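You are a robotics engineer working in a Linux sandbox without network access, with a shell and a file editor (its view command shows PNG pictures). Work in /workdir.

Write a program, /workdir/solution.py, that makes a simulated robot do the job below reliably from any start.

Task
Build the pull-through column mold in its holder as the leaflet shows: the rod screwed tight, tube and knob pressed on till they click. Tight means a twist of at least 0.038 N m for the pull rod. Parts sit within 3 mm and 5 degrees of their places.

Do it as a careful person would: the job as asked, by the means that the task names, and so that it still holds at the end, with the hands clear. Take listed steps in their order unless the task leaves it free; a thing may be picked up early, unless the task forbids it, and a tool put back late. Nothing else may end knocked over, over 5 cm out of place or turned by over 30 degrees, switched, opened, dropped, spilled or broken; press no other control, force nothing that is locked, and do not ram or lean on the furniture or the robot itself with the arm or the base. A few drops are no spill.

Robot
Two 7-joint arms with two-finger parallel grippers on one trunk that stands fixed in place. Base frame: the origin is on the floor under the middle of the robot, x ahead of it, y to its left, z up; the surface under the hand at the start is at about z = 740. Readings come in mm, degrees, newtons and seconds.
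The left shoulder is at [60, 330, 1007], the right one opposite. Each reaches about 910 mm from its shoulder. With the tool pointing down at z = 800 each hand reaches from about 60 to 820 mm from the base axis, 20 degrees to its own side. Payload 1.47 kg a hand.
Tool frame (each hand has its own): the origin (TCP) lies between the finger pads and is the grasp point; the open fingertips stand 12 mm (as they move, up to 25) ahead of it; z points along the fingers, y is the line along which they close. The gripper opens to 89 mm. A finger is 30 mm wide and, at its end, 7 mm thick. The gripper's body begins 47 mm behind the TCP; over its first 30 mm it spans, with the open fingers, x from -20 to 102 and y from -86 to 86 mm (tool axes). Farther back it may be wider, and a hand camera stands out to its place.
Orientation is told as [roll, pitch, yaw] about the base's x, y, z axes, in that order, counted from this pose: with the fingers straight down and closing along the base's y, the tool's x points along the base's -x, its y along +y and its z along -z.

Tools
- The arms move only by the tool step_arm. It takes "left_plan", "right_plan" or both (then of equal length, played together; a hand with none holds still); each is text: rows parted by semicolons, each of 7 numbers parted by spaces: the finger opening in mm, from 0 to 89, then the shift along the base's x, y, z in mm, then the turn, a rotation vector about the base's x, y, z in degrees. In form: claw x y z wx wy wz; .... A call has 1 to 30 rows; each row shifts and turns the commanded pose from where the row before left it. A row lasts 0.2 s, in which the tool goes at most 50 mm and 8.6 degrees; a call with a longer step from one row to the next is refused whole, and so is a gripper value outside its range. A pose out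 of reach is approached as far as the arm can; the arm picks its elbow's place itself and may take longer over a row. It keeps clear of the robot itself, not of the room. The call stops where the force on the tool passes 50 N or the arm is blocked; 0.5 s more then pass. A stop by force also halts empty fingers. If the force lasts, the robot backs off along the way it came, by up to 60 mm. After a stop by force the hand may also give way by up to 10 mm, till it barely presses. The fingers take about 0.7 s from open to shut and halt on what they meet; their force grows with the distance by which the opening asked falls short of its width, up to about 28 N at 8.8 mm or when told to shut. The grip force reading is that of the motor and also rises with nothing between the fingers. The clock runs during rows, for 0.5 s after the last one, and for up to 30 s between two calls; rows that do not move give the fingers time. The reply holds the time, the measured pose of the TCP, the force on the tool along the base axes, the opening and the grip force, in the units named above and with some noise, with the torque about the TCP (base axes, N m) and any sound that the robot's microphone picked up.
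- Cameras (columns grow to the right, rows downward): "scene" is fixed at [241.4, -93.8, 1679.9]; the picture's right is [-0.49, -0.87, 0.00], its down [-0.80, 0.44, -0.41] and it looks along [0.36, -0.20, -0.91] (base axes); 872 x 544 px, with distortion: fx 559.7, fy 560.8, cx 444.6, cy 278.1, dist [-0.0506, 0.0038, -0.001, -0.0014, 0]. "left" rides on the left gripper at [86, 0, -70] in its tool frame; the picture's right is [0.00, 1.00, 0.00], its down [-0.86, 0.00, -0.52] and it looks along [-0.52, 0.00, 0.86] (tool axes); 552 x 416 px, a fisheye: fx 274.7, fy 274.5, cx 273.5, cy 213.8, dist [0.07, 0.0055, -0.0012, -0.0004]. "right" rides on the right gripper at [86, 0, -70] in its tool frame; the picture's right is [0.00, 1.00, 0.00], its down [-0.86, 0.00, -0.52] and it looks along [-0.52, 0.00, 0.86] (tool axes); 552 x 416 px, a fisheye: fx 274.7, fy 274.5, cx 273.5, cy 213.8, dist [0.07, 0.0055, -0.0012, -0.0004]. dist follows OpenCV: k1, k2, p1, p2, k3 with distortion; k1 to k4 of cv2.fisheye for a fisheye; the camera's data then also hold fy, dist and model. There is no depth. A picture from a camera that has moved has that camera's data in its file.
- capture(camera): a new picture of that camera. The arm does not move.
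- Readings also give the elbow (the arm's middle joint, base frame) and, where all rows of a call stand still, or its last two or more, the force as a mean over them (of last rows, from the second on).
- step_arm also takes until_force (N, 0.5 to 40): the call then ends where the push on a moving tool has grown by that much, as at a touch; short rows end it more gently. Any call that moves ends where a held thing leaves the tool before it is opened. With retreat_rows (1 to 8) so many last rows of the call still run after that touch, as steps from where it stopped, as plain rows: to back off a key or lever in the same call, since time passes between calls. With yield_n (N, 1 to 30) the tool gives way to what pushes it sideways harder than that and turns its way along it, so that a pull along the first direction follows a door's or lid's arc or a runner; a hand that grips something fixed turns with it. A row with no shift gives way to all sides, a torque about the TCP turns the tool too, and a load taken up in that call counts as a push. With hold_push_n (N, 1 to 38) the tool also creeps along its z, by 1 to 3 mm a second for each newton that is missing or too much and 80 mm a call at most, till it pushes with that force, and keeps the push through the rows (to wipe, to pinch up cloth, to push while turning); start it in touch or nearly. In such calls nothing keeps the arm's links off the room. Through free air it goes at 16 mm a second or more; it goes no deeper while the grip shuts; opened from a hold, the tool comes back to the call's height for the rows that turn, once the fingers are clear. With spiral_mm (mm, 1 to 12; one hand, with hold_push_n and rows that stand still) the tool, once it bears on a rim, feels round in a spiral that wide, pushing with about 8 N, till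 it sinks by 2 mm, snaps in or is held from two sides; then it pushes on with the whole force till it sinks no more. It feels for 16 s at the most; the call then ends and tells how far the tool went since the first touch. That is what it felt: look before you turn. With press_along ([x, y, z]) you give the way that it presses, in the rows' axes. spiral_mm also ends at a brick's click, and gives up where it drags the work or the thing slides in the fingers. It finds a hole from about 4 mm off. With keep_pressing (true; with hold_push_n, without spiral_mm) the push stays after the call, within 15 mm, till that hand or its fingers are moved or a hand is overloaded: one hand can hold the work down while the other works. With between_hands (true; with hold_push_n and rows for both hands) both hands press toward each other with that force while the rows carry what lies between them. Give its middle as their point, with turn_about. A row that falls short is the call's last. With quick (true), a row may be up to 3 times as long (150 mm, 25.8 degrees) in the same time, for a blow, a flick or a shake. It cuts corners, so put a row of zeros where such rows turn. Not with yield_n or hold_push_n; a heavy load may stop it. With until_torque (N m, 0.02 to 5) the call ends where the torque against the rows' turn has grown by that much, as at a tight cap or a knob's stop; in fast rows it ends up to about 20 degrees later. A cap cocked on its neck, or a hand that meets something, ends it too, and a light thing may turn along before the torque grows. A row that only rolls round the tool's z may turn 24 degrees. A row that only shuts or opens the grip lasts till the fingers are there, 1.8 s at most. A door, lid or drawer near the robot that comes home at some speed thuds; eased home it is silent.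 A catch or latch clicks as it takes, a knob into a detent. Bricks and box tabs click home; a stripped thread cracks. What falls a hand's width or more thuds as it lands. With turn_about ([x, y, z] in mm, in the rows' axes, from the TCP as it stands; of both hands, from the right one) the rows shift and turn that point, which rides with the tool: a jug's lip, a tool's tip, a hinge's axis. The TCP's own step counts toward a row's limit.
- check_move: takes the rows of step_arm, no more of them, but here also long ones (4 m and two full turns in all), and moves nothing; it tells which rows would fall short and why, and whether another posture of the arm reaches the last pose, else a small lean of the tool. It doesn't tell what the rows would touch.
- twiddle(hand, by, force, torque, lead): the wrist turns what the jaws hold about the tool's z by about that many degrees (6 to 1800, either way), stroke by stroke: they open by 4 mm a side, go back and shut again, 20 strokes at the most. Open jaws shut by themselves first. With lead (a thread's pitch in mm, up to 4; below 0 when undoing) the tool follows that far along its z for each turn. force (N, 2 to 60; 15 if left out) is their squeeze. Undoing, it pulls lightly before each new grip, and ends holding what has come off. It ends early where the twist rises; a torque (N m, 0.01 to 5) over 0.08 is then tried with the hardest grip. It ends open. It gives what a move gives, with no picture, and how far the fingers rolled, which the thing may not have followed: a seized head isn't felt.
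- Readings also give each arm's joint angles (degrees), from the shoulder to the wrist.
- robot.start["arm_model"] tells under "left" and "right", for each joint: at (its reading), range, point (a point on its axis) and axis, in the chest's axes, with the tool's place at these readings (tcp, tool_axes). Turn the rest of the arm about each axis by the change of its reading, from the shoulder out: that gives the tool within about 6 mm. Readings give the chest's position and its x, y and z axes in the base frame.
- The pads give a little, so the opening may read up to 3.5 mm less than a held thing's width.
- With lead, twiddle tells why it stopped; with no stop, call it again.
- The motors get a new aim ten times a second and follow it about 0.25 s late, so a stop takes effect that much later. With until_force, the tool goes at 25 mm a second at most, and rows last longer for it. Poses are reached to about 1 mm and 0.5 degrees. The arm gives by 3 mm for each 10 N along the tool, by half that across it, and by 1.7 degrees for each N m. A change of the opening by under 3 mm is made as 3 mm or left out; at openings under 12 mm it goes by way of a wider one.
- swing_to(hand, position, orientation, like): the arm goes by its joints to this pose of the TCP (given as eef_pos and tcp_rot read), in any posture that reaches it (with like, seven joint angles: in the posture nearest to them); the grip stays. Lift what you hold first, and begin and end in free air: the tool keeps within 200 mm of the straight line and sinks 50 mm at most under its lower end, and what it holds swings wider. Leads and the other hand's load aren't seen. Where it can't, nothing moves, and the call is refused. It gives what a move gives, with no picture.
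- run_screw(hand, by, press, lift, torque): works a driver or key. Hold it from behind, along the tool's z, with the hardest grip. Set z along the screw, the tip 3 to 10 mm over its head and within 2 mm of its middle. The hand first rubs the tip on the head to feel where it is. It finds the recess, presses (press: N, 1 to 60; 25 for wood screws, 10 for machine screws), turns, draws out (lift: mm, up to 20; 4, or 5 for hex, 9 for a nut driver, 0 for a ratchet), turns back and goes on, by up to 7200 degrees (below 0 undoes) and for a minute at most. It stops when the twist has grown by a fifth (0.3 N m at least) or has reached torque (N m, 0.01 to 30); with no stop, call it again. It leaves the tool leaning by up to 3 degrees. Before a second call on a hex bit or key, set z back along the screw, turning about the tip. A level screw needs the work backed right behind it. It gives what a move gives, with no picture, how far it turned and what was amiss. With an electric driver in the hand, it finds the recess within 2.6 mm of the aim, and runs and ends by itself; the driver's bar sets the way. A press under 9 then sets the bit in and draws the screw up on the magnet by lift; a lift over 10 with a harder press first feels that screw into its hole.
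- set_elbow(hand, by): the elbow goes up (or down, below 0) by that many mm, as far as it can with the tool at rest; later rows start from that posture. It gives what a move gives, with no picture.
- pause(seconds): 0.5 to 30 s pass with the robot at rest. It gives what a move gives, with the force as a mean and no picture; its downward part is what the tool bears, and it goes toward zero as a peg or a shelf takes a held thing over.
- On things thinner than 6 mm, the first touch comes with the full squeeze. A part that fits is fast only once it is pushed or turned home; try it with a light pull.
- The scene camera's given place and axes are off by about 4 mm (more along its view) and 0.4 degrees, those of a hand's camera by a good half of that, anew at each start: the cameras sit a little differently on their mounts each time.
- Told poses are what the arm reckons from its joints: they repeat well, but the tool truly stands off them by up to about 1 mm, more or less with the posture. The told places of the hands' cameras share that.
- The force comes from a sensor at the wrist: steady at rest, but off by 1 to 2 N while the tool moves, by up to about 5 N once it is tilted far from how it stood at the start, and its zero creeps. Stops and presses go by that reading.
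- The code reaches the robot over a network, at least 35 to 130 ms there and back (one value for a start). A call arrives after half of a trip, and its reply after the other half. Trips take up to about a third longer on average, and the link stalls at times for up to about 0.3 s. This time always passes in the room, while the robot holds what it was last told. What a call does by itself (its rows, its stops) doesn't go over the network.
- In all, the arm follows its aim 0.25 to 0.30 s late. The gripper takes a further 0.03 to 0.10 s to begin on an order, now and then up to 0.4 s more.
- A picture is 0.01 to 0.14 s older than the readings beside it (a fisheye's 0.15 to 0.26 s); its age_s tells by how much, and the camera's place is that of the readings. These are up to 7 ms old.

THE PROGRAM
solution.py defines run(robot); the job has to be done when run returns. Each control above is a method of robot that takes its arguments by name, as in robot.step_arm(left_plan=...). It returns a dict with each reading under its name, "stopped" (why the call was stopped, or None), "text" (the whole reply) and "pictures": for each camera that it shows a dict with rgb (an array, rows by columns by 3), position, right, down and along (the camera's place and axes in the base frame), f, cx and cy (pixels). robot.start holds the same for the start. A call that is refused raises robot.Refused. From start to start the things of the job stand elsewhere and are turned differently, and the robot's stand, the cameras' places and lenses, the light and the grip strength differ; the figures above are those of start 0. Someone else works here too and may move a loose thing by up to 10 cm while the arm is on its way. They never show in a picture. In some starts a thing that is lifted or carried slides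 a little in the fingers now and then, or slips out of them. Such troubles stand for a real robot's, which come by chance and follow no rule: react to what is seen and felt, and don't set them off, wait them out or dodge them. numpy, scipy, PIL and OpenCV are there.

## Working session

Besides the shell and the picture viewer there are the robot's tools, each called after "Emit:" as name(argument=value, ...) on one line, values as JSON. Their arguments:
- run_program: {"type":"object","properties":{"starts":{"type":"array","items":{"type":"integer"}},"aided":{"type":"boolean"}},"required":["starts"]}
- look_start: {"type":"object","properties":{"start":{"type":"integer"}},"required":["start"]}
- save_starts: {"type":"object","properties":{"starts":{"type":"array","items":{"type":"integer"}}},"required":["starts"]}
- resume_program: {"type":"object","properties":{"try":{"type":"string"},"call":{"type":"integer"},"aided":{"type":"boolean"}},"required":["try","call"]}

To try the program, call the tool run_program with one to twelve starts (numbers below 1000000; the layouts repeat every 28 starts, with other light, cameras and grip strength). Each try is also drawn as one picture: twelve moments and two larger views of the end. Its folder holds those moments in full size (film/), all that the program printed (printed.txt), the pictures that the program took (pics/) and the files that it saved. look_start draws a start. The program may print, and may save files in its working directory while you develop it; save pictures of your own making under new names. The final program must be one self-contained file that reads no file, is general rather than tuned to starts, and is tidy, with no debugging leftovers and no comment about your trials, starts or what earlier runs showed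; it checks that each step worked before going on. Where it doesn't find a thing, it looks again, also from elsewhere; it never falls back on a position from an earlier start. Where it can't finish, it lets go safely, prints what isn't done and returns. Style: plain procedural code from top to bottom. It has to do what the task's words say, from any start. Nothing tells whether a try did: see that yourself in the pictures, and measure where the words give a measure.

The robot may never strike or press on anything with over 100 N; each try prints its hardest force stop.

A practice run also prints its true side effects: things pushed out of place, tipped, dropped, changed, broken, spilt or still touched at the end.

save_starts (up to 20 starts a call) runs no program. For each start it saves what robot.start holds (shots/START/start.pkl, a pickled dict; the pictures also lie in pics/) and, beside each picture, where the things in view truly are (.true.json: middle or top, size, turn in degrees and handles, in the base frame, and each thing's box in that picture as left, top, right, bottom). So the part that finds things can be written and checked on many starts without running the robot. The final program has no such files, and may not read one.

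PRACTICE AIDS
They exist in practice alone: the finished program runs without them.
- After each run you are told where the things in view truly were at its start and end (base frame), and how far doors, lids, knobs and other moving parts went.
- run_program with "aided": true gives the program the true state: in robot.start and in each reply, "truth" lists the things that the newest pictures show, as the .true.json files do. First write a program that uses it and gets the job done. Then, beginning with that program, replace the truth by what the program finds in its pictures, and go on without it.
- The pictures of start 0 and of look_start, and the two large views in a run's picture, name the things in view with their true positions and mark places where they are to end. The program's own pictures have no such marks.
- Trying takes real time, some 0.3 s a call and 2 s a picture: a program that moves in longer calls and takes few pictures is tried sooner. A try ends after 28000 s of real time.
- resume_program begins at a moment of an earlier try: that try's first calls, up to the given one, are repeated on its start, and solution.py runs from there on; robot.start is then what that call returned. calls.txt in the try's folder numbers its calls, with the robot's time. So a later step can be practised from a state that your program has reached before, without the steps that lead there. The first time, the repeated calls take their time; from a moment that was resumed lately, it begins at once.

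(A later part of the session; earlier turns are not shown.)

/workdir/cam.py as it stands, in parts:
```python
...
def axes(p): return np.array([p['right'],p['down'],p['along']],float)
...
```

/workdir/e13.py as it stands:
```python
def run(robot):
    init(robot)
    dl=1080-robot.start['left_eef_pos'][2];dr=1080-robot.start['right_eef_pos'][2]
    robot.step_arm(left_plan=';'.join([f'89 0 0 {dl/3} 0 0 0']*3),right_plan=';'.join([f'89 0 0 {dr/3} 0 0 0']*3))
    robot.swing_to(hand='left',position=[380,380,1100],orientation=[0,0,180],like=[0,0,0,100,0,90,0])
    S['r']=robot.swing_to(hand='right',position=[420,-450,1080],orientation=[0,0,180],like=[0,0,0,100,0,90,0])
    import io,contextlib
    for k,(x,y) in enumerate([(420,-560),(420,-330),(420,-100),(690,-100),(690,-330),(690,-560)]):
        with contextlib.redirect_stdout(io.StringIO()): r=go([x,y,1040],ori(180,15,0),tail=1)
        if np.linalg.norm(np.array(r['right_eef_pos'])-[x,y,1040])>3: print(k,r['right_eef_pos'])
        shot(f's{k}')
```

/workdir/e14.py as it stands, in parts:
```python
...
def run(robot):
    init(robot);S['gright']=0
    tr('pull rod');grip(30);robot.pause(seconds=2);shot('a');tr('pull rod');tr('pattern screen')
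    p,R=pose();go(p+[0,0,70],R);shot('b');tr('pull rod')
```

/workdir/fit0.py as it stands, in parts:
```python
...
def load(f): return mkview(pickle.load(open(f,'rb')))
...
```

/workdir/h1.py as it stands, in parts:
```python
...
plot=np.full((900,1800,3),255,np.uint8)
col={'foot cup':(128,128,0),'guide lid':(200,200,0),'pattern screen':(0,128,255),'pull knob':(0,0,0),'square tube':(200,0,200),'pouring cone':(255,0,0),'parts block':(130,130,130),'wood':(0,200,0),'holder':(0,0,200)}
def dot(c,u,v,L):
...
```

```bash
cd /workdir
grep -h "loft(" g*.py | cut -c1-330 | sort -u | head -30; python3 - <<'E'
import cv2,numpy as np
ims=[]
for f in ['runs/005_start0/fing89.png','runs/005_start0/fing25.png','runs/017_start2/s0.png']:
    im=cv2.imread('/workdir/'+f);x=110 if '25' not in f else 175
    im=im[235:385,x:x+110]
    ims.append(cv2.resize(np.clip((im/255.)**.45*290,0,255).astype(np.uint8),None,fx=5,fy=5,interpolation=cv2.INTER_CUBIC))
cv2.imwrite('/workdir/w/a.png',np.hstack(ims))
E
```

```text
        sh=loft(shape(*x[4:]),div);T=frame([x[0],x[1],x[2]],[0,0,x[3]])
        y=x[6+5*k:11+5*k];sh=loft(s[1](*y[3:]),div[k]);T=frame([y[0],y[1],740],[0,0,y[2]])
    div=loft(shape(*dims))['div']
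    sh=loft(shape(*x[4:]),div);T=frame(x[:3],[0,0,x[3]])@frame(rv=[0,90,0])
  div=[loft(s[1](*s[3]))['div'] for s in sets]
SH=dict(cup=loft([(0,0,0),(0,29,29),(25,29,29),(25,25.5,25.5),(9,25.5,25.5),(9,21.5,21.5),(5,21.5,21.5),(5,0,0)]),
def holder(hx,hy,h,p,f,div=None): return loft([(0,0,0),(0,hx,hy),(h,hx,hy),(h,p,p),(f,p,p),(f,0,0)],div=[0,5,0,2,0])
div=loft(shape(25,50,22))['div']
holder=loft([(0,0,0),(0,44,49),(19,44,49),(19,29.6,29.6),(10,29.6,29.6),(10,0,0)]))
knob=loft([(0,0),(0,12),(19,12),(22,10),(22,0)]),
lid=loft([(6,19,19),(0,19,19),(0,21.5,21.5),(6,21.5,21.5),(6,25,25),(16,25,25),(16,8.4),(6,8.4),(6,19,19)]),
screen=loft([(0,0,0),(0,21,21),(3,21,21),(3,7.5),(20,7.5),(20,2.8),(10,2.8),(10,0)]),
```

View /workdir/w/a.png

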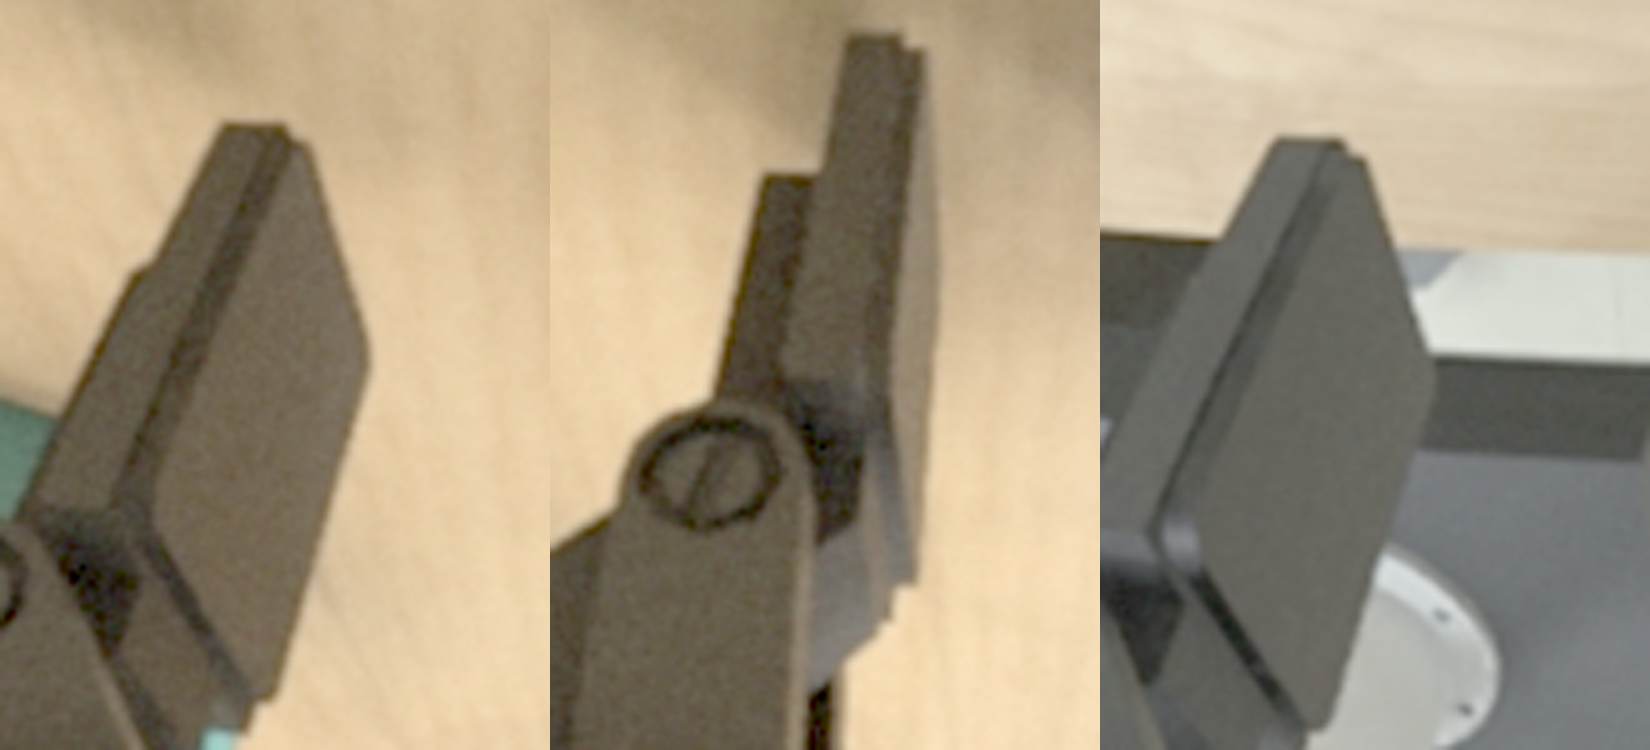

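```bash
cd /workdir && cat > v.py <<'E'
"""Builds the pull-through column mold in its holder, with the right hand and its camera.

Every part is found by fitting a model of it to pictures, taken with a grip that
is checked against everything else on the table, measured again in the fingers,
felt into its seat and then looked at.  Lengths are in mm and angles in degrees.
A pose is a 4 x 4 matrix; a part's own frame lies in the middle of its underside.
"""
import itertools
import types

import cv2
import numpy as np
from numpy.linalg import inv, norm
from scipy import ndimage
from scipy.spatial.transform import Rotation

ORDER = ["cup", "screen", "rod", "tube", "lid", "cone", "knob"]

# The outline of each thing, ring by ring: (height, radius) or (height, half x, half y).
RINGS = {
    "holder": [(0, 0, 0), (0, 44, 49), (20, 44, 49), (20, 29.7, 29.7), (10, 29.7, 29.7), (10, 0, 0)],
    "block": [(0, 0, 0), (0, 50, 24), (30, 50, 24), (30, 0, 0)],
    "cup": [(0, 0, 0), (0, 28.7, 28.7), (25, 28.7, 28.7), (25, 25.5, 25.5), (9, 25.5, 25.5),
            (9, 21.3, 21.3), (5, 21.3, 21.3), (5, 0, 0)],
    "screen": [(0, 0, 0), (0, 20.9, 20.9), (3, 20.9, 20.9), (3, 7.5), (20, 7.5), (20, 2.9), (10, 2.9), (10, 0)],
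    "rod": [(0, 0), (0, 2.5), (10, 2.5), (10, 4), (145, 4), (145, 2.5), (155, 2.5), (155, 0)],
    "tube": [(0, 22.7, 22.7), (0, 25, 25), (100, 25, 25), (100, 22.7, 22.7), (0, 22.7, 22.7), (0, 25, 25)],
    "lid": [(6, 8.5), (6, 19, 19), (0, 19, 19), (0, 21.3, 21.3), (6, 21.3, 21.3), (6, 24.8, 24.8),
            (16, 24.8, 24.8), (16, 8.5), (6, 8.5), (6, 19, 19)],
    "cone": [(0, 4.5), (0, 7.5), (14, 7.5), (14, 11.7), (17.5, 11.7), (34, 25.7), (44, 25.7), (44, 24),
             (35, 24), (16, 4.5), (0, 4.5), (0, 7.5)],
    "knob": [(0, 0), (0, 11.6), (19, 11.6), (22, 9.3), (22, 0)],
    "finger": [(0, 0, 0), (0, 14.5, 20), (2, 14.5, 20), (2, 15.5, 21), (7, 15.5, 21), (7, 0, 0)],
}
COLOUR = {"holder": "brown", "block": "pale", "cup": "teal", "screen": "orange", "rod": "pale",
          "tube": "pale", "lid": "teal", "cone": "pale", "knob": "black"}
# The tilts at which a thing can rest on the table, the likeliest first.
RESTS = {"holder": [0], "block": [0], "cup": [0, 90, 180], "screen": [0, 128], "rod": [90], "tube": [90, 0],
         "lid": [0, 90, 180], "cone": [0, 62, 180], "knob": [0, 90]}
ROUND = ("rod", "cone", "knob")

DOWN = np.diag([-1.0, 1, -1, 1])

# What the program knows at the moment.
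now = types.SimpleNamespace()


# ---------------------------------------------------------------- geometry

def frame(shift=(0, 0, 0), turn=(0, 0, 0)):
    """The pose with this origin and this rotation vector."""
    pose = np.eye(4)
    pose[:3, :3] = cv2.Rodrigues(np.radians(np.array(turn, float)))[0]
    pose[:3, 3] = shift
    return pose


def turn_of(pose):
    return Rotation.from_matrix(pose[:3, :3]).as_rotvec(degrees=True)


def tilt_of(pose):
    return np.degrees(np.arccos(np.clip(pose[2, 2], -1, 1)))


def apply(pose, points):
    return np.asarray(points, float) @ pose[:3, :3].T + pose[:3, 3]


def unit(vectors):
    return vectors / np.maximum(norm(vectors, axis=-1, keepdims=True), 1e-9)


def loft(rings):
    """A model from its rings: pieces of edge with the faces on both sides, triangles and surface points."""
    angle = np.radians(np.arange(0, 360, 7.5))
    circle = np.c_[np.cos(angle), np.sin(angle)]
    square = circle / np.abs(circle).max(1, keepdims=True)
    corner = np.array([np.c_[circle * ring[1] if len(ring) == 2 else square * ring[1:], np.full(48, ring[0])]
                       for ring in rings])
    beside = np.roll(corner, -1, 1)
    normal = unit(np.cross(beside[1:] - corner[:-1], corner[1:] - beside[:-1]))
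    edges = [((corner[k] + beside[k]) / 2, beside[k] - corner[k], normal[k - 1], normal[k])
             for k in range(1, len(rings) - 1)]
    surface = [corner[1:-1].reshape(-1, 3)]
    for k, rise in enumerate(np.diff(corner, axis=0)):
        count = int(norm(rise, axis=1).min() / 3) + 1
        for share in (np.arange(count) + 0.5) / count:
            surface.append(corner[k] + share * rise)
            if abs(rise[0, 2]) > 2:
                edges.append((surface[-1], rise / count, normal[k], np.roll(normal[k], 1, 0)))
    surface = np.concatenate(surface)
    surface = surface[np.unique(np.round(surface / 2.5), axis=0, return_index=True)[1]]
    few = corner[:, 6::12] if all(len(ring) == 3 for ring in rings) else corner
    next_few = np.roll(few, -1, 1)
    triangles = np.concatenate([np.stack([few[:-1], next_few[:-1], next_few[1:]], 2),
                                np.stack([few[:-1], next_few[1:], few[1:]], 2)]).reshape(-1, 3, 3)
    point, along, face_a, face_b = (np.concatenate(column) for column in zip(*edges))
    corners = few.reshape(-1, 3)
    return dict(point=point, along=along, face_a=face_a, face_b=face_b, triangles=triangles, surface=surface,
                corners=corners, middle=(corners.max(0) + corners.min(0)) / 2, half=np.ptp(corners, axis=0) / 2)


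MODEL = {name: loft(rings) for name, rings in RINGS.items()}


def middle_of(name, pose):
    return apply(pose, MODEL[name]["middle"])


def resting(name, tilt, yaw, place):
    """The pose of a thing that rests on the table with its middle over a place."""
    pose = frame(turn=(0, 0, yaw)) @ frame(turn=(0, tilt, 0))
    lowest = apply(pose, MODEL[name]["corners"])[:, 2].min()
    return frame([*(place[:2] - middle_of(name, pose)[:2]), now.table - lowest]) @ pose


def fingertip(opening):
    """How far the fingertips stand ahead of the TCP."""
    return np.sqrt(55 ** 2 - (opening / 2 - 9) ** 2) - 30


def hand_boxes(opening):
    """The hand as boxes in the tool's frame, each as its lowest and its highest corner."""
    gap, tip = opening / 2, fingertip(opening)
    finger = [(15.5, gap, gap + 7, tip - 42, tip), (8, gap, gap + 13, tip - 42, tip - 10),
              (14, gap - 4, gap + 26, -50, tip - 36), (14, 0, gap + 41, -90, -42)]
    boxes = [[(-x, y0, z0), (x, y1, z1)] for x, y0, y1, z0, z1 in finger]
    boxes += [[(-x, -y1, z0), (x, -y0, z1)] for x, y0, y1, z0, z1 in finger]
    boxes += [[(-24, -52, -85), (24, 52, -47)], [(-38, -52, -160), (38, 52, -85)], [(-53, -17, -118), (0, 17, -83)],
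              [(72, -16, -101), (109, 16, -65)], [(30, -16, -132), (90, 16, -90)], [(-45, -45, -300), (45, 45, -160)]]
    return np.array(boxes, float)


def box_corners(boxes):
    return np.stack([boxes[:, pick, [0, 1, 2]] for pick in itertools.product((0, 1), repeat=3)], 1)


# ---------------------------------------------------------------- pictures

def project(view, points):
    """Where points in the camera's frame lie in its picture."""
    off_axis = np.hypot(points[..., 0], points[..., 1])
    angle = np.arctan2(off_axis, points[..., 2])
    bent = angle * np.polyval([*view["dist"][3::-1], 1], angle ** 2) / np.maximum(off_axis, 1e-9)
    return points[..., :2] * bent[..., None] * (view["f"], view["fy"]) + (view["cx"], view["cy"])


def to_camera(view):
    return inv(view["tool"] @ now.mount)


def pixels(view, points):
    return project(view, apply(to_camera(view), points))


def value_at(image, places):
    """An image's values at these pixels, and those of its border for pixels outside of it."""
    places = np.clip(places + 0.5, 0, (image.shape[1] - 1, image.shape[0] - 1)).astype(int)
    return image[places[..., 1], places[..., 0]]


def outline(places):
    return cv2.convexHull(places.astype(np.float32))[:, 0]


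def ramp(values, low, high):
    return np.clip((values - low) / (high - low), 0, 1)


def develop(view, margin=5):
    """Balance a picture on the table's wood, sort its pixels by colour and mark those the hand leaves free."""
    view["image"] = cv2.GaussianBlur(view["rgb"] * np.float32((110, 90, 60) / now.wood), (0, 0), 0.7)
    red, green, blue = np.log((cv2.GaussianBlur(view["image"], (0, 0), 0.7) + 1) / np.float32((111, 91, 61))).transpose(2, 0, 1)
    tape = ramp(blue - green, 0.55, 0.65)
    teal = ramp(green - red, 0.35, 0.55) * (1 - tape)
    orange = ramp(red - blue, 0.22, 0.42) * ramp(red - green, 0.05, 0.15)
    brown = ramp(red + 0.7 * blue - 1.7 * green, 0.03, 0.12) * ramp(green, -0.2, -0.5) * (1 - orange)
    plain = (1 - teal) * (1 - orange) * (1 - brown)
    dark = ramp(green - 0.7 * (blue - red), -0.65, -0.9)
    pale = ramp(blue - red, 0.14, 0.3)
    view.update(teal=teal, orange=orange, brown=brown, black=plain * dark,
                pale=plain * pale * (1 - tape) * ramp(green, -0.9, -0.6),
                table=np.maximum(plain * (1 - pale) * (1 - dark), cv2.dilate(tape, np.ones((3, 3))) * (1 - dark)))
    hand = np.ones(red.shape, np.uint8)
    cv2.circle(hand, (int(view["cx"]), int(view["cy"])), 310, 0, -1)
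    for corners in box_corners(hand_boxes(view["opening"])[:8]):
        cv2.fillConvexPoly(hand, outline(project(view, apply(inv(now.mount), corners))).astype(int), 1)
    hand[int(project(view, apply(inv(now.mount), (17, 0, -47)))[1]):] = 1
    view["free"] = np.float32(1 - cv2.dilate(hand, np.ones((2 * margin + 1,) * 2, np.uint8)))
    view["free"][[0, -1]] = view["free"][:, [0, -1]] = 0


def finger_poses(opening):
    """The poses of both fingers' models in the tool's frame."""
    return [frame((0, side * opening / 2, fingertip(opening) - 21), (-90 * side, 0, 0)) for side in (-1, 1)]


def hidden(points, triangles):
    """Which points lie behind one of the triangles, all in the camera's frame."""
    side_a, side_b, back = triangles[:, 1] - triangles[:, 0], triangles[:, 2] - triangles[:, 0], -triangles[:, 0]
    normal = np.cross(side_a, side_b)
    facing = -points @ normal.T
    facing[np.abs(facing) < 1e-9] = 1e-9
    a = points @ np.cross(side_b, back).T / facing
    b = points @ np.cross(back, side_a).T / facing
    share = (back * normal).sum(1) / facing
    return ((a >= 0) & (b >= 0) & (a + b <= 1) & (share > 0) & (share < 1 - 0.6 / norm(points, axis=1)[:, None])).any(1)


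def edges_in_view(view, name, pose, others):
    """The pieces of a model's outline and creases that a picture should show; the pose is in the camera's frame."""
    model = MODEL[name]
    sight = unit(inv(pose)[:3, 3] - model["point"])
    a, b = (sight * model["face_a"]).sum(1), (sight * model["face_b"]).sum(1)
    crease = (model["face_a"] * model["face_b"]).sum(1) < 0.85
    shown = ((a > 0) != (b > 0)) | (crease & (np.minimum(a, b) > 0.12))
    points = apply(pose, model["point"])
    if name == "finger":
        shown &= (apply(now.mount, points)[:, 2] > fingertip(view["opening"]) - 22) & (model["point"][:, 2] != 2)
    else:
        shown &= value_at(view["free"], project(view, points)) > 0
    shown = np.flatnonzero(shown)
    for other, where in [(name, pose)] + [(other, to_camera(view) @ where) for other, where in others.items()]:
        off = norm(np.cross(unit(points[shown]), middle_of(other, where)), axis=1)
        near = off < norm(MODEL[other]["half"])
        shown = np.setdiff1d(shown, shown[near][hidden(points[shown[near]], apply(where, MODEL[other]["triangles"]))])
    return model["point"][shown], model["along"][shown]


def match_edges(view, points, alongs, reach):
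    """For each piece of edge: the picture's nearest edge, the way across it, its clearness and the piece's length."""
    start, end = project(view, points - alongs / 2), project(view, points + alongs / 2)
    place, along = project(view, points), unit(end - start)
    across = along[:, ::-1] * (-1, 1)
    steps = np.arange(-reach - 1, reach + 1.1, 0.5)
    profile = 0
    for aside in (-1.5, 0, 1.5):
        line = np.float32((place + aside * along)[:, None] + steps[:, None] * across[:, None])
        profile = profile + cv2.remap(view["image"], line, None, cv2.INTER_CUBIC, borderMode=cv2.BORDER_REPLICATE) / 3
    slope = norm(profile[:, 2:] - profile[:, :-2], axis=2)
    peak = (slope[:, 1:-1] >= slope[:, 2:]) & (slope[:, 1:-1] > slope[:, :-2])
    worth = peak * np.sqrt(slope[:, 1:-1]) * np.exp(-(steps[2:-2] / reach) ** 2)
    best = worth.argmax(1)
    before, top, after = (slope[np.arange(len(best)), best + k] for k in range(3))
    offset = steps[best + 2] + np.clip(0.25 * (before - after) / np.minimum(before - 2 * top + after, -1e-6), -1, 1)
    return (place + offset[:, None] * across, across, ramp(top, 1.5, 8) * (worth.max(1) > 0),
            np.minimum(norm(end - start, axis=1), 6))


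def align(items, poses_for, leeway, reaches):
    """Vary some numbers, from zero and within about their leeway, till models lie on the pictures' edges.

    An item is a picture, a model's name and the things that may hide it; poses_for gives each item's pose in
    the camera's frame.  Returns the numbers and, for each item, the lengths of edge that fit and that do not.
    """
    numbers = np.zeros(len(leeway))
    stiffness = np.diag(np.array(leeway, float) ** -2)
    lengths = np.zeros((len(items), 2))
    for reach in reaches:
        poses = poses_for(numbers)
        if reach in (reaches[0], 2):
            edges = {k: edges_in_view(view, name, poses[k], others) for k, (view, name, others) in enumerate(items)}
            edges = {k: edge for k, edge in edges.items() if len(edge[0])}
        if not edges:
            return numbers, lengths
        found, across, clear, length = map(np.concatenate, zip(*(
            match_edges(items[k][0], apply(poses[k], point), along @ poses[k][:3, :3].T, reach)
            for k, (point, along) in edges.items())))

        def misses(trial):
            moved = poses_for(trial)
            places = np.concatenate([project(items[k][0], apply(moved[k], edge[0])) for k, edge in edges.items()])
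            return ((places - found) * across).sum(1)

        miss = misses(numbers)
        gradient = np.array([misses(numbers + step) - miss for step in 0.01 * np.eye(len(numbers))]).T / 0.01
        for _ in range(4):
            weight = clear * length / 3 / (1 + (4 * miss / reach) ** 2)
            change = -np.linalg.solve(gradient.T * weight @ gradient + stiffness,
                                      gradient.T @ (weight * miss) + stiffness @ numbers)
            numbers, miss = numbers + change, miss + gradient @ change
    owner = np.concatenate([np.full(len(edge[0]), k) for k, edge in edges.items()])
    good = clear * (np.abs(miss) < 0.9)
    np.add.at(lengths, owner, np.c_[good, 1 - good] * length[:, None])
    return numbers, lengths


def fit(name, pose, views, leeway, axes=np.eye(4), others=None, reaches=(6, 4, 2, 1.5, 1.5)):
    """Fit a thing's pose to pictures, with leeway along and about some axes through its middle.

    Returns the pose, the share of its edges that fit, and their length less half of those that do not,
    counted in lengths of its outline.
    """
    pivot = axes.copy()
    pivot[:3, 3] = middle_of(name, pose)
    cameras = [to_camera(view) for view in views]
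    others = {other: where for other, where in (now.poses if others is None else others).items() if other != name}

    def moved(numbers):
        return pivot @ frame(numbers[:3], numbers[3:]) @ inv(pivot) @ pose

    numbers, lengths = align([(view, name, others) for view in views],
                             lambda numbers: np.array(cameras) @ moved(numbers), leeway, reaches)
    pose = moved(numbers)
    good, bad = lengths.sum(0)
    rim = sum(cv2.arcLength(outline(pixels(view, apply(pose, MODEL[name]["corners"]))), True)
              for view, length in zip(views, lengths) if length.any())
    return pose, good / (good + bad + 1), (good - bad / 2) / (rim + 1)


def overlap(name, pose, views, shifts, on_table=False):
    """For each shift of a thing: how far the pictures show its colour inside its outline and not around it."""
    model = MODEL[name]
    surface = model["surface"][model["surface"][:, 2] >= (30 if name == "block" else 0)]
    points = apply(pose, np.r_[surface[::len(surface) // 70 + 1], model["corners"][model["corners"][:, 2] >= surface[:, 2].min()]])
    middle = middle_of(name, pose)
    sums = np.zeros((4, len(shifts)))
    for view in views:
        places = pixels(view, points)
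        rim, centre = outline(places), places.mean(0)
        run = np.r_[0, np.cumsum(norm(np.roll(rim, -1, 0) - rim, axis=1))]
        rim = np.array([np.interp(np.arange(32) / 32 * run[-1], run, [*axis, axis[0]]) for axis in rim.T]).T
        outward = unit(np.roll(rim, -1, 0) - np.roll(rim, 1, 0))[:, ::-1] * (1, -1)
        inside = places[:len(surface[::len(surface) // 70 + 1])]
        inside, around = inside + unit(centre - inside), rim + 2.5 * outward
        moves = (pixels(view, middle + shifts) - pixels(view, middle))[:, None]
        colour = view[COLOUR[name]]
        for row, ring in ((0, inside + moves), (2, around + moves)):
            free, value = value_at(view["free"], ring), value_at(colour, ring)
            if row and on_table:
                value = 0.7 * value + 0.3 * (1 - value_at(view["table"], ring))
            sums[row:row + 2] += (free * value).mean(1), free.mean(1)
    return (sums[0] / (sums[1] + 0.1) - (sums[2] + 0.05) / (sums[3] + 0.1))


def grid(*axes):
    return np.stack(np.meshgrid(*axes, indexing="ij"), -1).reshape(-1, len(axes)).astype(float)


# ---------------------------------------------------------------- finding things on the table

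FLOOR_X, FLOOR_Y = np.arange(200, 1050, 4), np.arange(-850, 250, 4)


def mosaic(views, colour, height):
    """How much of a colour the pictures show over each cell of the table, on average, at a height."""
    cells = grid(FLOOR_X, FLOOR_Y, [height])
    total = count = 0
    for view in views:
        places = pixels(view, cells)
        free = value_at(view["free"], places)
        total, count = total + free * value_at(view[colour], places), count + free
    return (total / (count + 0.3)).reshape(len(FLOOR_X), len(FLOOR_Y))


def search(name, views):
    """The pose in which the pictures show a thing on the table, or None."""
    model = MODEL[name]
    seen = mosaic(views, COLOUR[name], now.table + min(2 * model["half"][2], 35) - 5)
    size = model["half"][1] / 4
    blobs = ndimage.gaussian_filter(seen, size / 2) - ndimage.gaussian_filter(seen, size * 1.6)
    peaks = np.argwhere((blobs == ndimage.maximum_filter(blobs, int(2 * size))) & (blobs > 0.1))
    span = model["half"].max() * np.linspace(-0.4, 0.4, 9)
    shifts = grid(span, span, (0, 10))
    guesses = []
    for i, j in sorted(peaks, key=lambda peak: -blobs[tuple(peak)])[:10]:
        place = np.array([FLOOR_X[i], FLOOR_Y[j], now.table])
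        near = [view for view in views if value_at(view["free"], pixels(view, place))]
        for tilt in RESTS[name]:
            period = 360 if tilt % 180 else 1 if name in ROUND else 90 if name in ORDER else 180
            poses = [resting(name, tilt, yaw, place) for yaw in range(0, period, 15)]
            scores = np.array([overlap(name, pose, near, shifts, True) for pose in poses]) - 0.005 * shifts[:, 2]
            best, shift = np.unravel_index(scores.argmax(), scores.shape)
            guesses.append((scores.max(), frame(shifts[shift]) @ poses[best], near, tilt))
    results = []
    for score, pose, near, tilt in sorted(guesses, key=lambda guess: -guess[0])[:6]:
        if score > 0.2:
            pose = fit(name, pose, near, (10, 10, 1, 0.5, 0.5, 10), reaches=(5, 3, 2))[0]
            pose, share, evidence = fit(name, pose, near, (3, 3, 2, 1, 1, 3), reaches=(2, 1.5, 1.5))
            score = overlap(name, pose, near, np.zeros((1, 3)), True)[0]
            results.append((score + evidence / 2 + 0.1 * (tilt == RESTS[name][0]), pose, score, share, evidence, tilt))
    now.results = sorted(results, key=lambda result: -result[0])
    return now.results[0][1] if results else None
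E
cat > off.py <<'E'
import pickle,sys,time,glob
exec(open('/workdir/v.py').read())
np.set_printoptions(precision=2,suppress=True,linewidth=200)
TN={'cup':'foot cup','lid':'guide lid','screen':'pattern screen','knob':'pull knob','tube':'square tube','cone':'pouring cone','block':'parts block','rod':'pull rod'}
def loadview(f):
    p=pickle.load(open(f,'rb'));T=np.eye(4);T[:3,:3]=p['tcp'][1];T[:3,3]=p['tcp'][0]
    C=np.eye(4);C[:3,:3]=Rotation.from_matrix(np.array([p['right'],p['down'],p['along']]).T).as_matrix();C[:3,3]=p['position']
    p['tool']=T;p['cam']=C;p.setdefault('opening',88.8);return p
def setup(V,margin=12):
    now.mount=inv(V[0]['tool'])@V[0]['cam'];now.table=740;now.poses={}
    G=grid(range(400,750,12),range(-650,-50,12),[740]);W=[]
    for v in V:
        uv=pixels(v,G);ok=(uv[:,0]>10)&(uv[:,0]<540)&(uv[:,1]>10)&(uv[:,1]<235);W.append(value_at(v['rgb'],uv[ok]))
    now.wood=np.median(np.concatenate(W),0)
    for v in V: develop(v,margin)
def truth(V):
    T={}
    for v in V:
        for t in (v['truth']['things'] if isinstance(v['truth'],dict) else v['truth']): T[t['name']]=t
    return T
def classes(v):
    im=sum(v[k][...,None]*np.array(c) for k,c in dict(teal=(255,255,0),orange=(0,128,255),brown=(0,0,200),black=(200,0,200),pale=(255,255,255),table=(0,110,0)).items())
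    return np.clip(im*(.4+.6*v['free'][...,None]),0,255).astype(np.uint8)
def bright(v): return np.clip((np.maximum(v['image'],0)/230.)**.7*255,0,255).astype(np.uint8)[:,:,::-1].copy()
def overlay(v,poses,z=1,c=None,half=None,others=None):
    if c is None: M=np.array([[z,0,0],[0,z,0.]]);size=(int(552*z),int(416*z))
    else: z=200/half;M=np.array([[z,0,200-z*c[0]],[0,z,200-z*c[1]]]);size=(400,400)
    im=cv2.warpAffine(bright(v),M,size,flags=cv2.INTER_CUBIC)
    for n,T in (poses.items() if isinstance(poses,dict) else poses):
        P=to_camera(v)@T;pt,_=edges_in_view(v,n,P,{k:w for k,w in (others if others is not None else now.poses).items() if k!=n})
        for u in project(v,apply(P,pt)): cv2.circle(im,tuple(np.round((M[:,:2]@u+M[:,2])*16).astype(int)),10,(0,0,255),-1,cv2.LINE_AA,4)
    return im
def sheet(ims,f='/workdir/w/a.png',n=3):
    ims=list(ims)
    while len(ims)%n: ims.append(ims[0]*0)
    cv2.imwrite(f,np.vstack([np.hstack(ims[k:k+n]) for k in range(0,len(ims),n)]))
E
cat > h2.py <<'E'
from off import *
ims=[]
for n,k in [(21,1),(17,4),(10,4),(18,3),(2,4),(24,1)]:
    V=[loadview(f'runs/017_start{n}/s{k}.pkl') for k in range(6)];setup(V)
    ims.append(classes(V[k]))
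sheet(ims)
E
python3 h2.py
```

```text
(no output)
```

View /workdir/w/a.png

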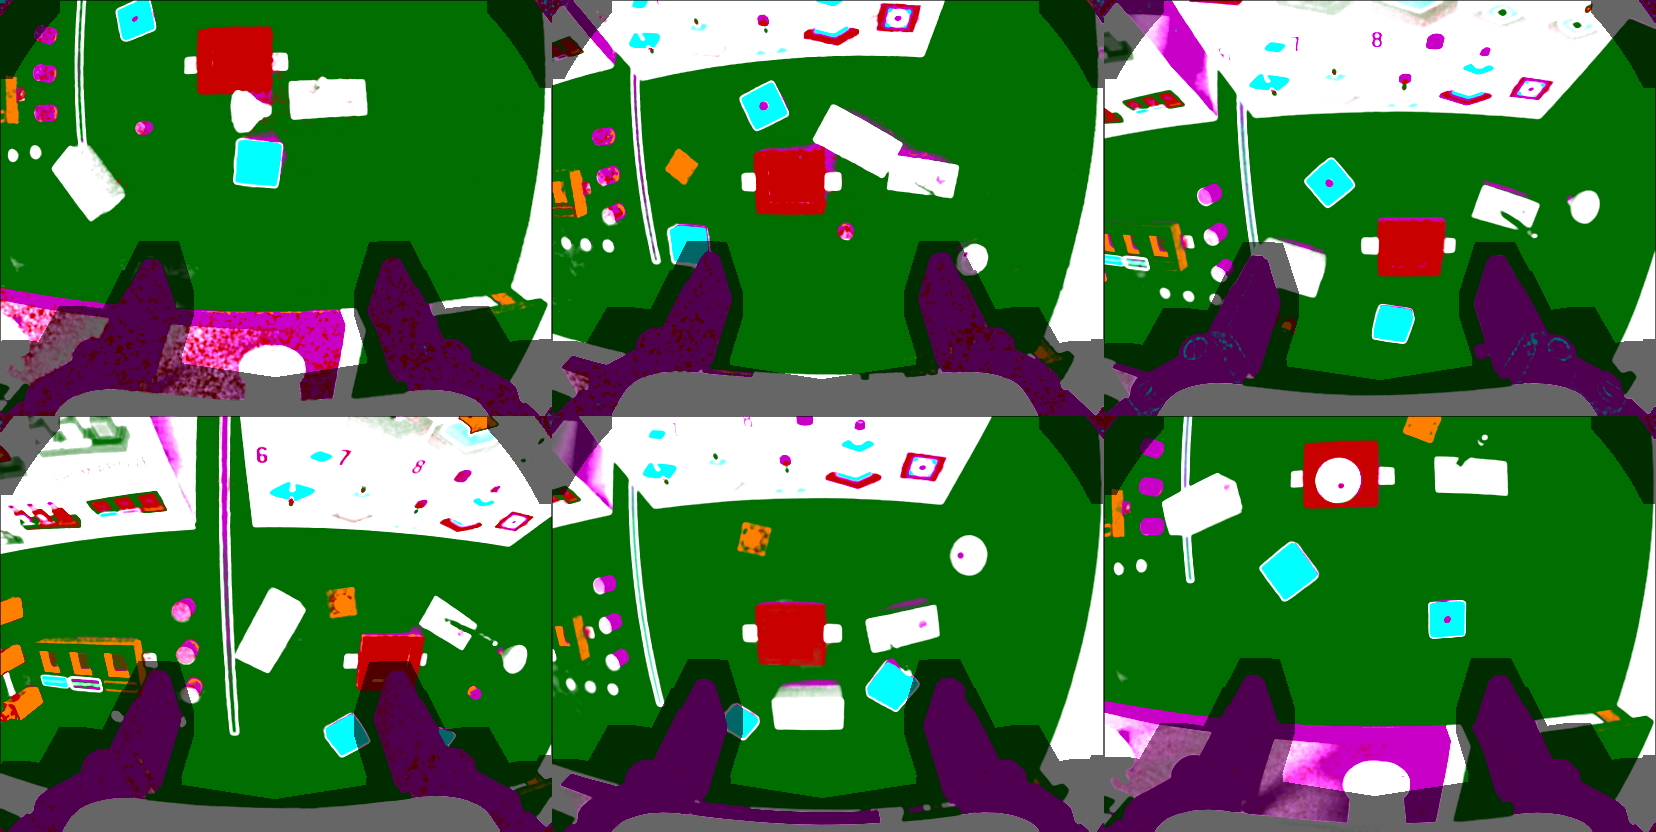

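```bash
cd /workdir && python3 - <<'E'
s=open('v.py').read()
s=s.replace("tape = ramp(blue - green, 0.55, 0.65)","tape = ramp(blue - green, 0.45, 0.55) * ramp(green - red, 0.25, 0.35)")
s=s.replace("black=plain * dark,","black=(1 - teal) * (1 - 0.4 * np.maximum(brown, orange)) * ramp(green - 0.7 * (blue - red), -0.5, -0.85),")
s=s.replace("cv2.dilate(tape, np.ones((3, 3))) * (1 - dark)","cv2.dilate(tape, np.ones((5, 5)))").replace("310, 0, -1","325, 0, -1")
open('v.py','w').write(s)
E
cat > h3.py <<'E'
from off import *
for d in sorted(glob.glob('runs/017*')):
    V=[loadview(f'{d}/s{k}.pkl') for k in range(6)];setup(V);T=truth(V);t0=time.time();print(d)
    for n in ['holder','screen','cup','lid','knob','tube','cone','block']:
        P=search(n,V)
        if P is None: print('  ',n,'NONE');continue
        m=middle_of(n,P);e=m-T[TN[n]]['centre'] if n in TN else m
        R=now.results
        oth=[r for r in R[1:] if norm(middle_of(n,r[1])-m)>20][:1];same=[r for r in R[1:] if norm(middle_of(n,r[1])-m)<=20 and r[5]!=R[0][5]][:1]
        f=lambda r:'%.2f(%.2f %.2f %.2f t%d)'%(r[0],r[2],r[3],r[4],r[5])
        print('   %-6s'%n,e.round().astype(int),f(R[0]),'| else',*map(f,oth),'| rest',*map(f,same))
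        now.poses[n]=P
    print('   time',round(time.time()-t0,1))
E
python3 h3.py
```

```text
runs/017_start1
   holder [ 590 -281  746] 1.87(0.85 0.91 1.84 t0) | else | rest
   screen [ 2  0 -3] 1.45(0.77 0.79 1.16 t0) | else 0.95(0.64 0.58 0.62 t128) | rest 0.77(0.60 0.49 0.34 t128)
   cup    [ 2  0 -3] 2.15(0.93 0.82 2.23 t0) | else 0.81(0.63 0.45 0.35 t90) | rest 1.41(0.94 0.82 0.94 t180)
   lid    [ 2  0 -4] 1.72(0.93 0.86 1.39 t0) | else 0.50(0.37 0.41 0.26 t180) | rest 1.17(0.90 0.43 0.52 t180)
   knob   [ 1 -1 -3] 1.34(0.72 0.73 1.04 t0) | else 0.65(0.58 0.31 -0.06 t0) | rest 0.96(0.69 0.60 0.53 t90)
   tube   [ 1  0 -4] 1.42(0.79 0.84 1.05 t90) | else 0.71(0.62 0.33 -0.01 t90) | rest
   cone   [ 2 -1 -3] 1.44(0.82 0.73 1.24 t62) | else 0.57(0.64 0.29 -0.13 t180) | rest 0.65(0.60 0.31 -0.09 t0)
   block  [ 2  0 -3] 1.46(0.91 0.79 0.91 t0) | else 0.61(0.55 0.29 -0.07 t0) | rest
   time 9.1
runs/017_start10
   holder [ 590 -379  750] 1.91(0.90 0.88 1.82 t0) | else 0.50(0.30 0.44 0.19 t0) | rest
   screen [ 4  2 -2] 1.47(0.78 0.73 1.18 t0) | else 0.66(0.59 0.40 0.13 t128) | rest 0.94(0.67 0.57 0.54 t128)
   cup    [2 1 1] 1.95(0.91 0.74 1.88 t0) | else 0.73(0.64 0.44 0.18 t180) | rest 1.35(0.92 0.78 0.86 t180)
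   lid    [ 2  1 -1] 1.65(0.92 0.84 1.26 t0) | else 0.61(0.44 0.44 0.34 t90) | rest 1.19(0.92 0.44 0.53 t180)
   knob   [2 2 0] 1.66(0.93 0.80 1.25 t0) | else 0.67(0.61 0.30 -0.08 t0) | rest 1.16(0.89 0.59 0.54 t90)
   tube   [2 1 0] 1.65(0.91 0.89 1.27 t90) | else 0.70(0.64 0.30 -0.07 t90) | rest
   cone   [2 1 0] 1.62(0.87 0.76 1.30 t0) | else 0.42(0.55 0.22 -0.26 t62) | rest 1.02(0.81 0.47 0.42 t62)
   block  [2 1 0] 1.24(0.80 0.72 0.67 t0) | else 0.57(0.56 0.19 -0.19 t0) | rest
   time 8.2
runs/017_start12
   holder [ 688 -282  749] 1.63(0.86 0.82 1.33 t0) | else | rest
   screen [ 1 -4 -1] 1.34(0.89 0.62 0.69 t0) | else 0.79(0.63 0.50 0.32 t128) | rest 0.99(0.73 0.61 0.53 t128)
   cup    [ 0 -2 -1] 1.96(0.87 0.74 1.97 t0) | else 0.87(0.63 0.50 0.48 t90) | rest 1.25(0.87 0.71 0.76 t180)
   lid    [ 0 -2 -1] 1.73(0.90 0.91 1.46 t0) | else 0.54(0.32 0.46 0.24 t0) | rest 1.37(0.91 0.50 0.93 t180)
   knob   [ 1 -2 -1] 1.41(0.75 0.73 1.12 t0) | else 0.60(0.55 0.30 -0.09 t0) | rest 0.95(0.71 0.56 0.48 t90)
   tube   [ 0 -2 -1] 1.54(0.85 0.81 1.17 t90) | else 0.60(0.61 0.24 -0.22 t90) | rest
   cone   [ 1 -2  0] 1.54(0.87 0.71 1.34 t62) | else 0.47(0.56 0.23 -0.39 t0) | rest 0.68(0.68 0.28 -0.20 t0)
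   block  [ 0 -1 -1] 1.28(0.84 0.69 0.68 t0) | else 0.76(0.52 0.49 0.28 t0) | rest
   time 7.3
runs/017_start17
   holder [ 689 -282  745] 1.63(0.81 0.87 1.44 t0) | else | rest
   screen [ 3 -6 -4] 1.48(0.89 0.71 0.98 t0) | else 0.79(0.58 0.51 0.43 t128) | rest 0.72(0.62 0.42 0.21 t128)
   cup    [ 2 -1 -5] 1.93(0.90 0.79 1.87 t0) | else 0.72(0.62 0.39 0.19 t90) | rest 1.37(0.91 0.80 0.92 t180)
   lid    [ 2 -3 -5] 1.56(0.88 0.78 1.16 t0) | else 0.61(0.43 0.44 0.35 t180) | rest 1.11(0.86 0.43 0.50 t180)
   knob   [ 2 -2 -4] 1.54(0.84 0.76 1.19 t0) | else 0.56(0.47 0.33 -0.02 t0) | rest 0.98(0.75 0.54 0.46 t90)
   tube   [ 8 10 -3] 1.04(0.65 0.57 0.59 t90) | else 0.64(0.57 0.30 -0.06 t90) | rest
   cone   [ 2 -2 -4] 1.59(0.77 0.70 1.43 t0) | else 0.49(0.48 0.34 0.03 t62) | rest 0.90(0.73 0.42 0.33 t62)
   block  [  0 -11  -3] 0.87(0.60 0.55 0.34 t0) | else 0.64(0.50 0.38 0.09 t0) | rest
   time 6.1
runs/017_start18
   holder [ 593 -282  749] 1.71(0.80 0.84 1.62 t0) | else 0.36(0.36 0.19 -0.21 t0) | rest
   screen [ 5 -3 -2] 1.48(0.85 0.75 1.07 t0) | else 0.89(0.65 0.53 0.48 t128) | rest
   cup    [ 5 -2 -1] 2.07(0.90 0.82 2.14 t0) | else 0.80(0.58 0.49 0.44 t90) | rest 1.33(0.92 0.79 0.83 t180)
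   lid    [ 4 -2 -1] 1.71(0.91 0.88 1.41 t0) | else 0.64(0.42 0.47 0.44 t180) | rest 1.22(0.91 0.45 0.61 t180)
   knob   [ 5 -2  0] 1.38(0.79 0.69 0.99 t0) | else 0.54(0.46 0.31 -0.05 t0) | rest 0.98(0.75 0.55 0.47 t90)
   tube   [ 4 -2 -1] 1.36(0.85 0.74 0.82 t90) | else 0.77(0.66 0.35 0.04 t90) | rest
   cone   [ 5 -3  0] 1.73(0.77 0.78 1.70 t0) | else 0.42(0.52 0.27 -0.20 t62) | rest 0.95(0.69 0.47 0.54 t62)
   block  [ 6 -3  0] 1.18(0.83 0.62 0.51 t0) | else 0.63(0.55 0.30 -0.05 t0) | rest
   time 8.1
runs/017_start2
   holder [ 638 -281  752] 1.80(0.87 0.83 1.66 t0) | else | rest
   screen [ 3 -2 -1] 1.34(0.82 0.64 0.84 t0) | else 0.68(0.64 0.38 0.09 t128) | rest 0.82(0.60 0.54 0.43 t128)
   cup    [ 0 -1  3] 1.89(0.89 0.78 1.79 t0) | else 0.65(0.60 0.38 0.09 t180) | rest 1.31(0.89 0.78 0.84 t180)
   lid    [ 0 -1  2] 1.61(0.89 0.80 1.25 t0) | else 0.54(0.35 0.44 0.19 t0) | rest 1.12(0.88 0.42 0.48 t180)
   knob   [ 1 -1  2] 1.53(0.91 0.71 1.02 t0) | else 0.65(0.67 0.31 -0.05 t90) | rest 1.12(0.87 0.57 0.48 t90)
   tube   [ 0 -7  3] 1.07(0.76 0.54 0.42 t90) | else 0.92(0.69 0.47 0.26 t90) | rest
   cone   [1 0 5] 1.71(0.84 0.75 1.55 t0) | else 0.40(0.50 0.23 -0.40 t0) | rest 0.87(0.70 0.42 0.35 t62)
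   block  [ 0 -1  2] 1.16(0.79 0.62 0.55 t0) | else 0.62(0.57 0.28 -0.10 t0) | rest
   time 7.4
runs/017_start20
   holder [ 587 -277  745] 1.87(0.81 0.91 1.93 t0) | else 0.53(0.39 0.39 0.08 t0) | rest
   screen [-1  2 -6] 1.57(0.78 0.82 1.38 t0) | else 0.88(0.65 0.52 0.47 t128) | rest
   cup    [-1  3 -4] 2.26(0.92 0.82 2.49 t0) | else 0.84(0.58 0.49 0.52 t90) | rest 1.42(0.93 0.82 0.99 t180)
   lid    [-1  3 -4] 1.77(0.93 0.90 1.49 t0) | else 0.64(0.43 0.45 0.43 t180) | rest 1.28(0.93 0.46 0.71 t180)
   knob   [-1  3 -4] 1.57(0.85 0.78 1.24 t0) | else 0.57(0.47 0.33 -0.01 t0) | rest 1.12(0.79 0.65 0.67 t90)
   tube   [-1  3 -6] 1.56(0.91 0.86 1.08 t90) | else 0.64(0.63 0.26 -0.18 t90) | rest
   cone   [-556  -89   -1] 0.50(0.59 0.28 -0.18 t62) | else 0.49(0.52 0.32 -0.05 t62) | rest
   block  [-2  3 -4] 1.44(0.89 0.81 0.89 t0) | else 0.64(0.56 0.32 -0.03 t0) | rest
   time 6.9
runs/017_start21
   holder [ 591 -279  752] 1.63(0.74 0.81 1.58 t0) | else 0.53(0.42 0.34 0.02 t0) | rest
   screen [3 1 0] 1.37(0.80 0.70 0.94 t0) | else 0.71(0.64 0.40 0.13 t128) | rest 0.76(0.60 0.50 0.32 t128)
   cup    [3 1 2] 1.62(0.84 0.70 1.37 t0) | else 0.77(0.65 0.34 0.03 t0) | rest 1.13(0.82 0.67 0.61 t180)
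   lid    [3 1 2] 1.54(0.89 0.78 1.11 t0) | else 0.49(0.33 0.45 0.13 t0) | rest 1.06(0.90 0.40 0.33 t180)
   knob   [3 1 2] 1.38(0.74 0.74 1.10 t0) | else 0.65(0.59 0.30 -0.08 t0) | rest 0.93(0.69 0.58 0.50 t90)
   tube   [2 1 1] 1.51(0.86 0.79 1.09 t90) | else 0.73(0.64 0.32 -0.03 t90) | rest
   cone   [4 1 3] 1.48(0.82 0.69 1.33 t62) | else 0.50(0.56 0.30 -0.12 t62) | rest 0.70(0.58 0.41 0.25 t180)
   block  [4 2 2] 1.35(0.90 0.77 0.69 t0) | else 0.62(0.56 0.29 -0.07 t0) | rest
   time 7.2
runs/017_start23
   holder [ 587 -379  749] 1.79(0.87 0.83 1.65 t0) | else 0.32(0.20 0.35 0.02 t0) | rest
   screen [ 0  2 -1] 1.47(0.84 0.71 1.06 t0) | else 0.85(0.62 0.52 0.47 t128) | rest 0.80(0.59 0.55 0.42 t128)
   cup    [-1  1 -1] 1.97(0.90 0.73 1.93 t0) | else 0.73(0.61 0.34 0.04 t0) | rest 1.31(0.91 0.73 0.81 t180)
   lid    [-1  2  1] 1.62(0.91 0.82 1.23 t0) | else 0.48(0.42 0.38 0.13 t90) | rest 1.20(0.91 0.45 0.59 t180)
   knob   [-1  2  0] 1.49(0.88 0.70 1.01 t0) | else 0.66(0.64 0.35 0.04 t90) | rest 1.04(0.82 0.56 0.45 t90)
   tube   [-1  1  0] 1.43(0.91 0.84 0.84 t90) | else 0.62(0.61 0.25 -0.20 t90) | rest
   cone   [-1  1  0] 1.71(0.80 0.75 1.62 t0) | else 0.61(0.58 0.30 -0.15 t0) | rest 0.85(0.64 0.44 0.42 t62)
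   block  [-1  1  0] 1.25(0.88 0.63 0.54 t0) | else 0.55(0.37 0.42 0.14 t0) | rest
   time 5.3
runs/017_start24
   holder [ 592 -282  753] 1.20(0.57 0.67 1.05 t0) | else 0.49(0.43 0.29 -0.10 t0) | rest
   screen [ 3 -4  2] 1.45(0.84 0.69 1.03 t0) | else 0.76(0.67 0.43 0.18 t128) | rest 0.83(0.59 0.57 0.47 t128)
   cup    [ 3 -2  3] 1.86(0.90 0.73 1.74 t0) | else 0.77(0.64 0.42 0.26 t90) | rest 1.28(0.89 0.77 0.78 t180)
   lid    [ 3 -2  3] 1.61(0.90 0.75 1.22 t0) | else 0.71(0.40 0.57 0.43 t0) | rest 1.07(0.91 0.39 0.33 t180)
   knob   [ 3 -2  2] 1.56(0.89 0.75 1.15 t0) | else 0.60(0.54 0.30 -0.08 t0) | rest 1.01(0.83 0.49 0.35 t90)
   tube   [ 3 -3  2] 1.47(0.87 0.76 1.01 t90) | else 0.86(0.60 0.47 0.32 t90) | rest
   cone   [  25 -144   -7] 0.48(0.52 0.31 -0.09 t62) | else 0.38(0.54 0.24 -0.31 t62) | rest 0.45(0.50 0.26 -0.29 t0)
   block  [ 2 -3  3] 1.29(0.86 0.68 0.66 t0) | else 0.58(0.55 0.24 -0.14 t0) | rest
   time 5.0
runs/017_start25
   holder [ 691 -277  754] 1.59(0.84 0.81 1.30 t0) | else | rest
   screen [3 3 1] 1.33(0.69 0.73 1.09 t0) | else 0.77(0.66 0.45 0.22 t128) | rest 0.67(0.53 0.47 0.29 t128)
   cup    [3 4 5] 1.74(0.91 0.74 1.47 t0) | else 0.77(0.65 0.34 0.04 t0) | rest 1.26(0.90 0.75 0.72 t180)
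   lid    [4 3 4] 1.57(0.89 0.78 1.16 t0) | else 0.59(0.40 0.44 0.16 t0) | rest 1.09(0.92 0.39 0.34 t180)
   knob   [3 3 4] 1.32(0.73 0.67 0.97 t0) | else 0.62(0.59 0.36 0.05 t90) | rest 0.93(0.72 0.52 0.41 t90)
   tube   [2 2 6] 1.43(0.87 0.78 0.91 t90) | else 0.82(0.71 0.34 0.02 t90) | rest
   cone   [4 2 4] 1.65(0.88 0.66 1.32 t0) | else 0.50(0.59 0.24 -0.38 t0) | rest
   block  [3 5 3] 1.28(0.85 0.68 0.66 t0) | else 0.58(0.50 0.30 -0.06 t0) | rest
   time 4.2
runs/017_start26
   holder [ 586 -280  755] 1.52(0.79 0.71 1.26 t0) | else 0.43(0.31 0.35 0.03 t0) | rest
   screen [ 3 -1  9] 1.31(0.79 0.62 0.84 t0) | else 0.76(0.64 0.46 0.23 t128) | rest 0.90(0.66 0.53 0.47 t128)
   cup    [-2 -1  4] 1.77(0.93 0.70 1.49 t0) | else 0.63(0.54 0.33 -0.02 t0) | rest 1.34(0.90 0.81 0.88 t180)
   lid    [-2  0  6] 1.33(0.78 0.71 0.90 t0) | else 0.62(0.42 0.44 0.20 t0) | rest 0.90(0.78 0.38 0.24 t180)
   knob   [-2  1  4] 1.38(0.83 0.66 0.91 t0) | else 0.65(0.60 0.38 0.09 t90) | rest 0.93(0.77 0.51 0.33 t90)
   tube   [ 8 -2  4] 1.11(0.73 0.58 0.57 t90) | else 0.67(0.63 0.28 -0.13 t90) | rest
   cone   [-2  1  7] 1.48(0.76 0.67 1.24 t0) | else 0.47(0.52 0.26 -0.30 t0) | rest 0.72(0.62 0.39 0.20 t62)
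   block  [-2  1  5] 1.31(0.87 0.68 0.67 t0) | else 0.60(0.53 0.29 -0.07 t0) | rest
   time 4.5
```

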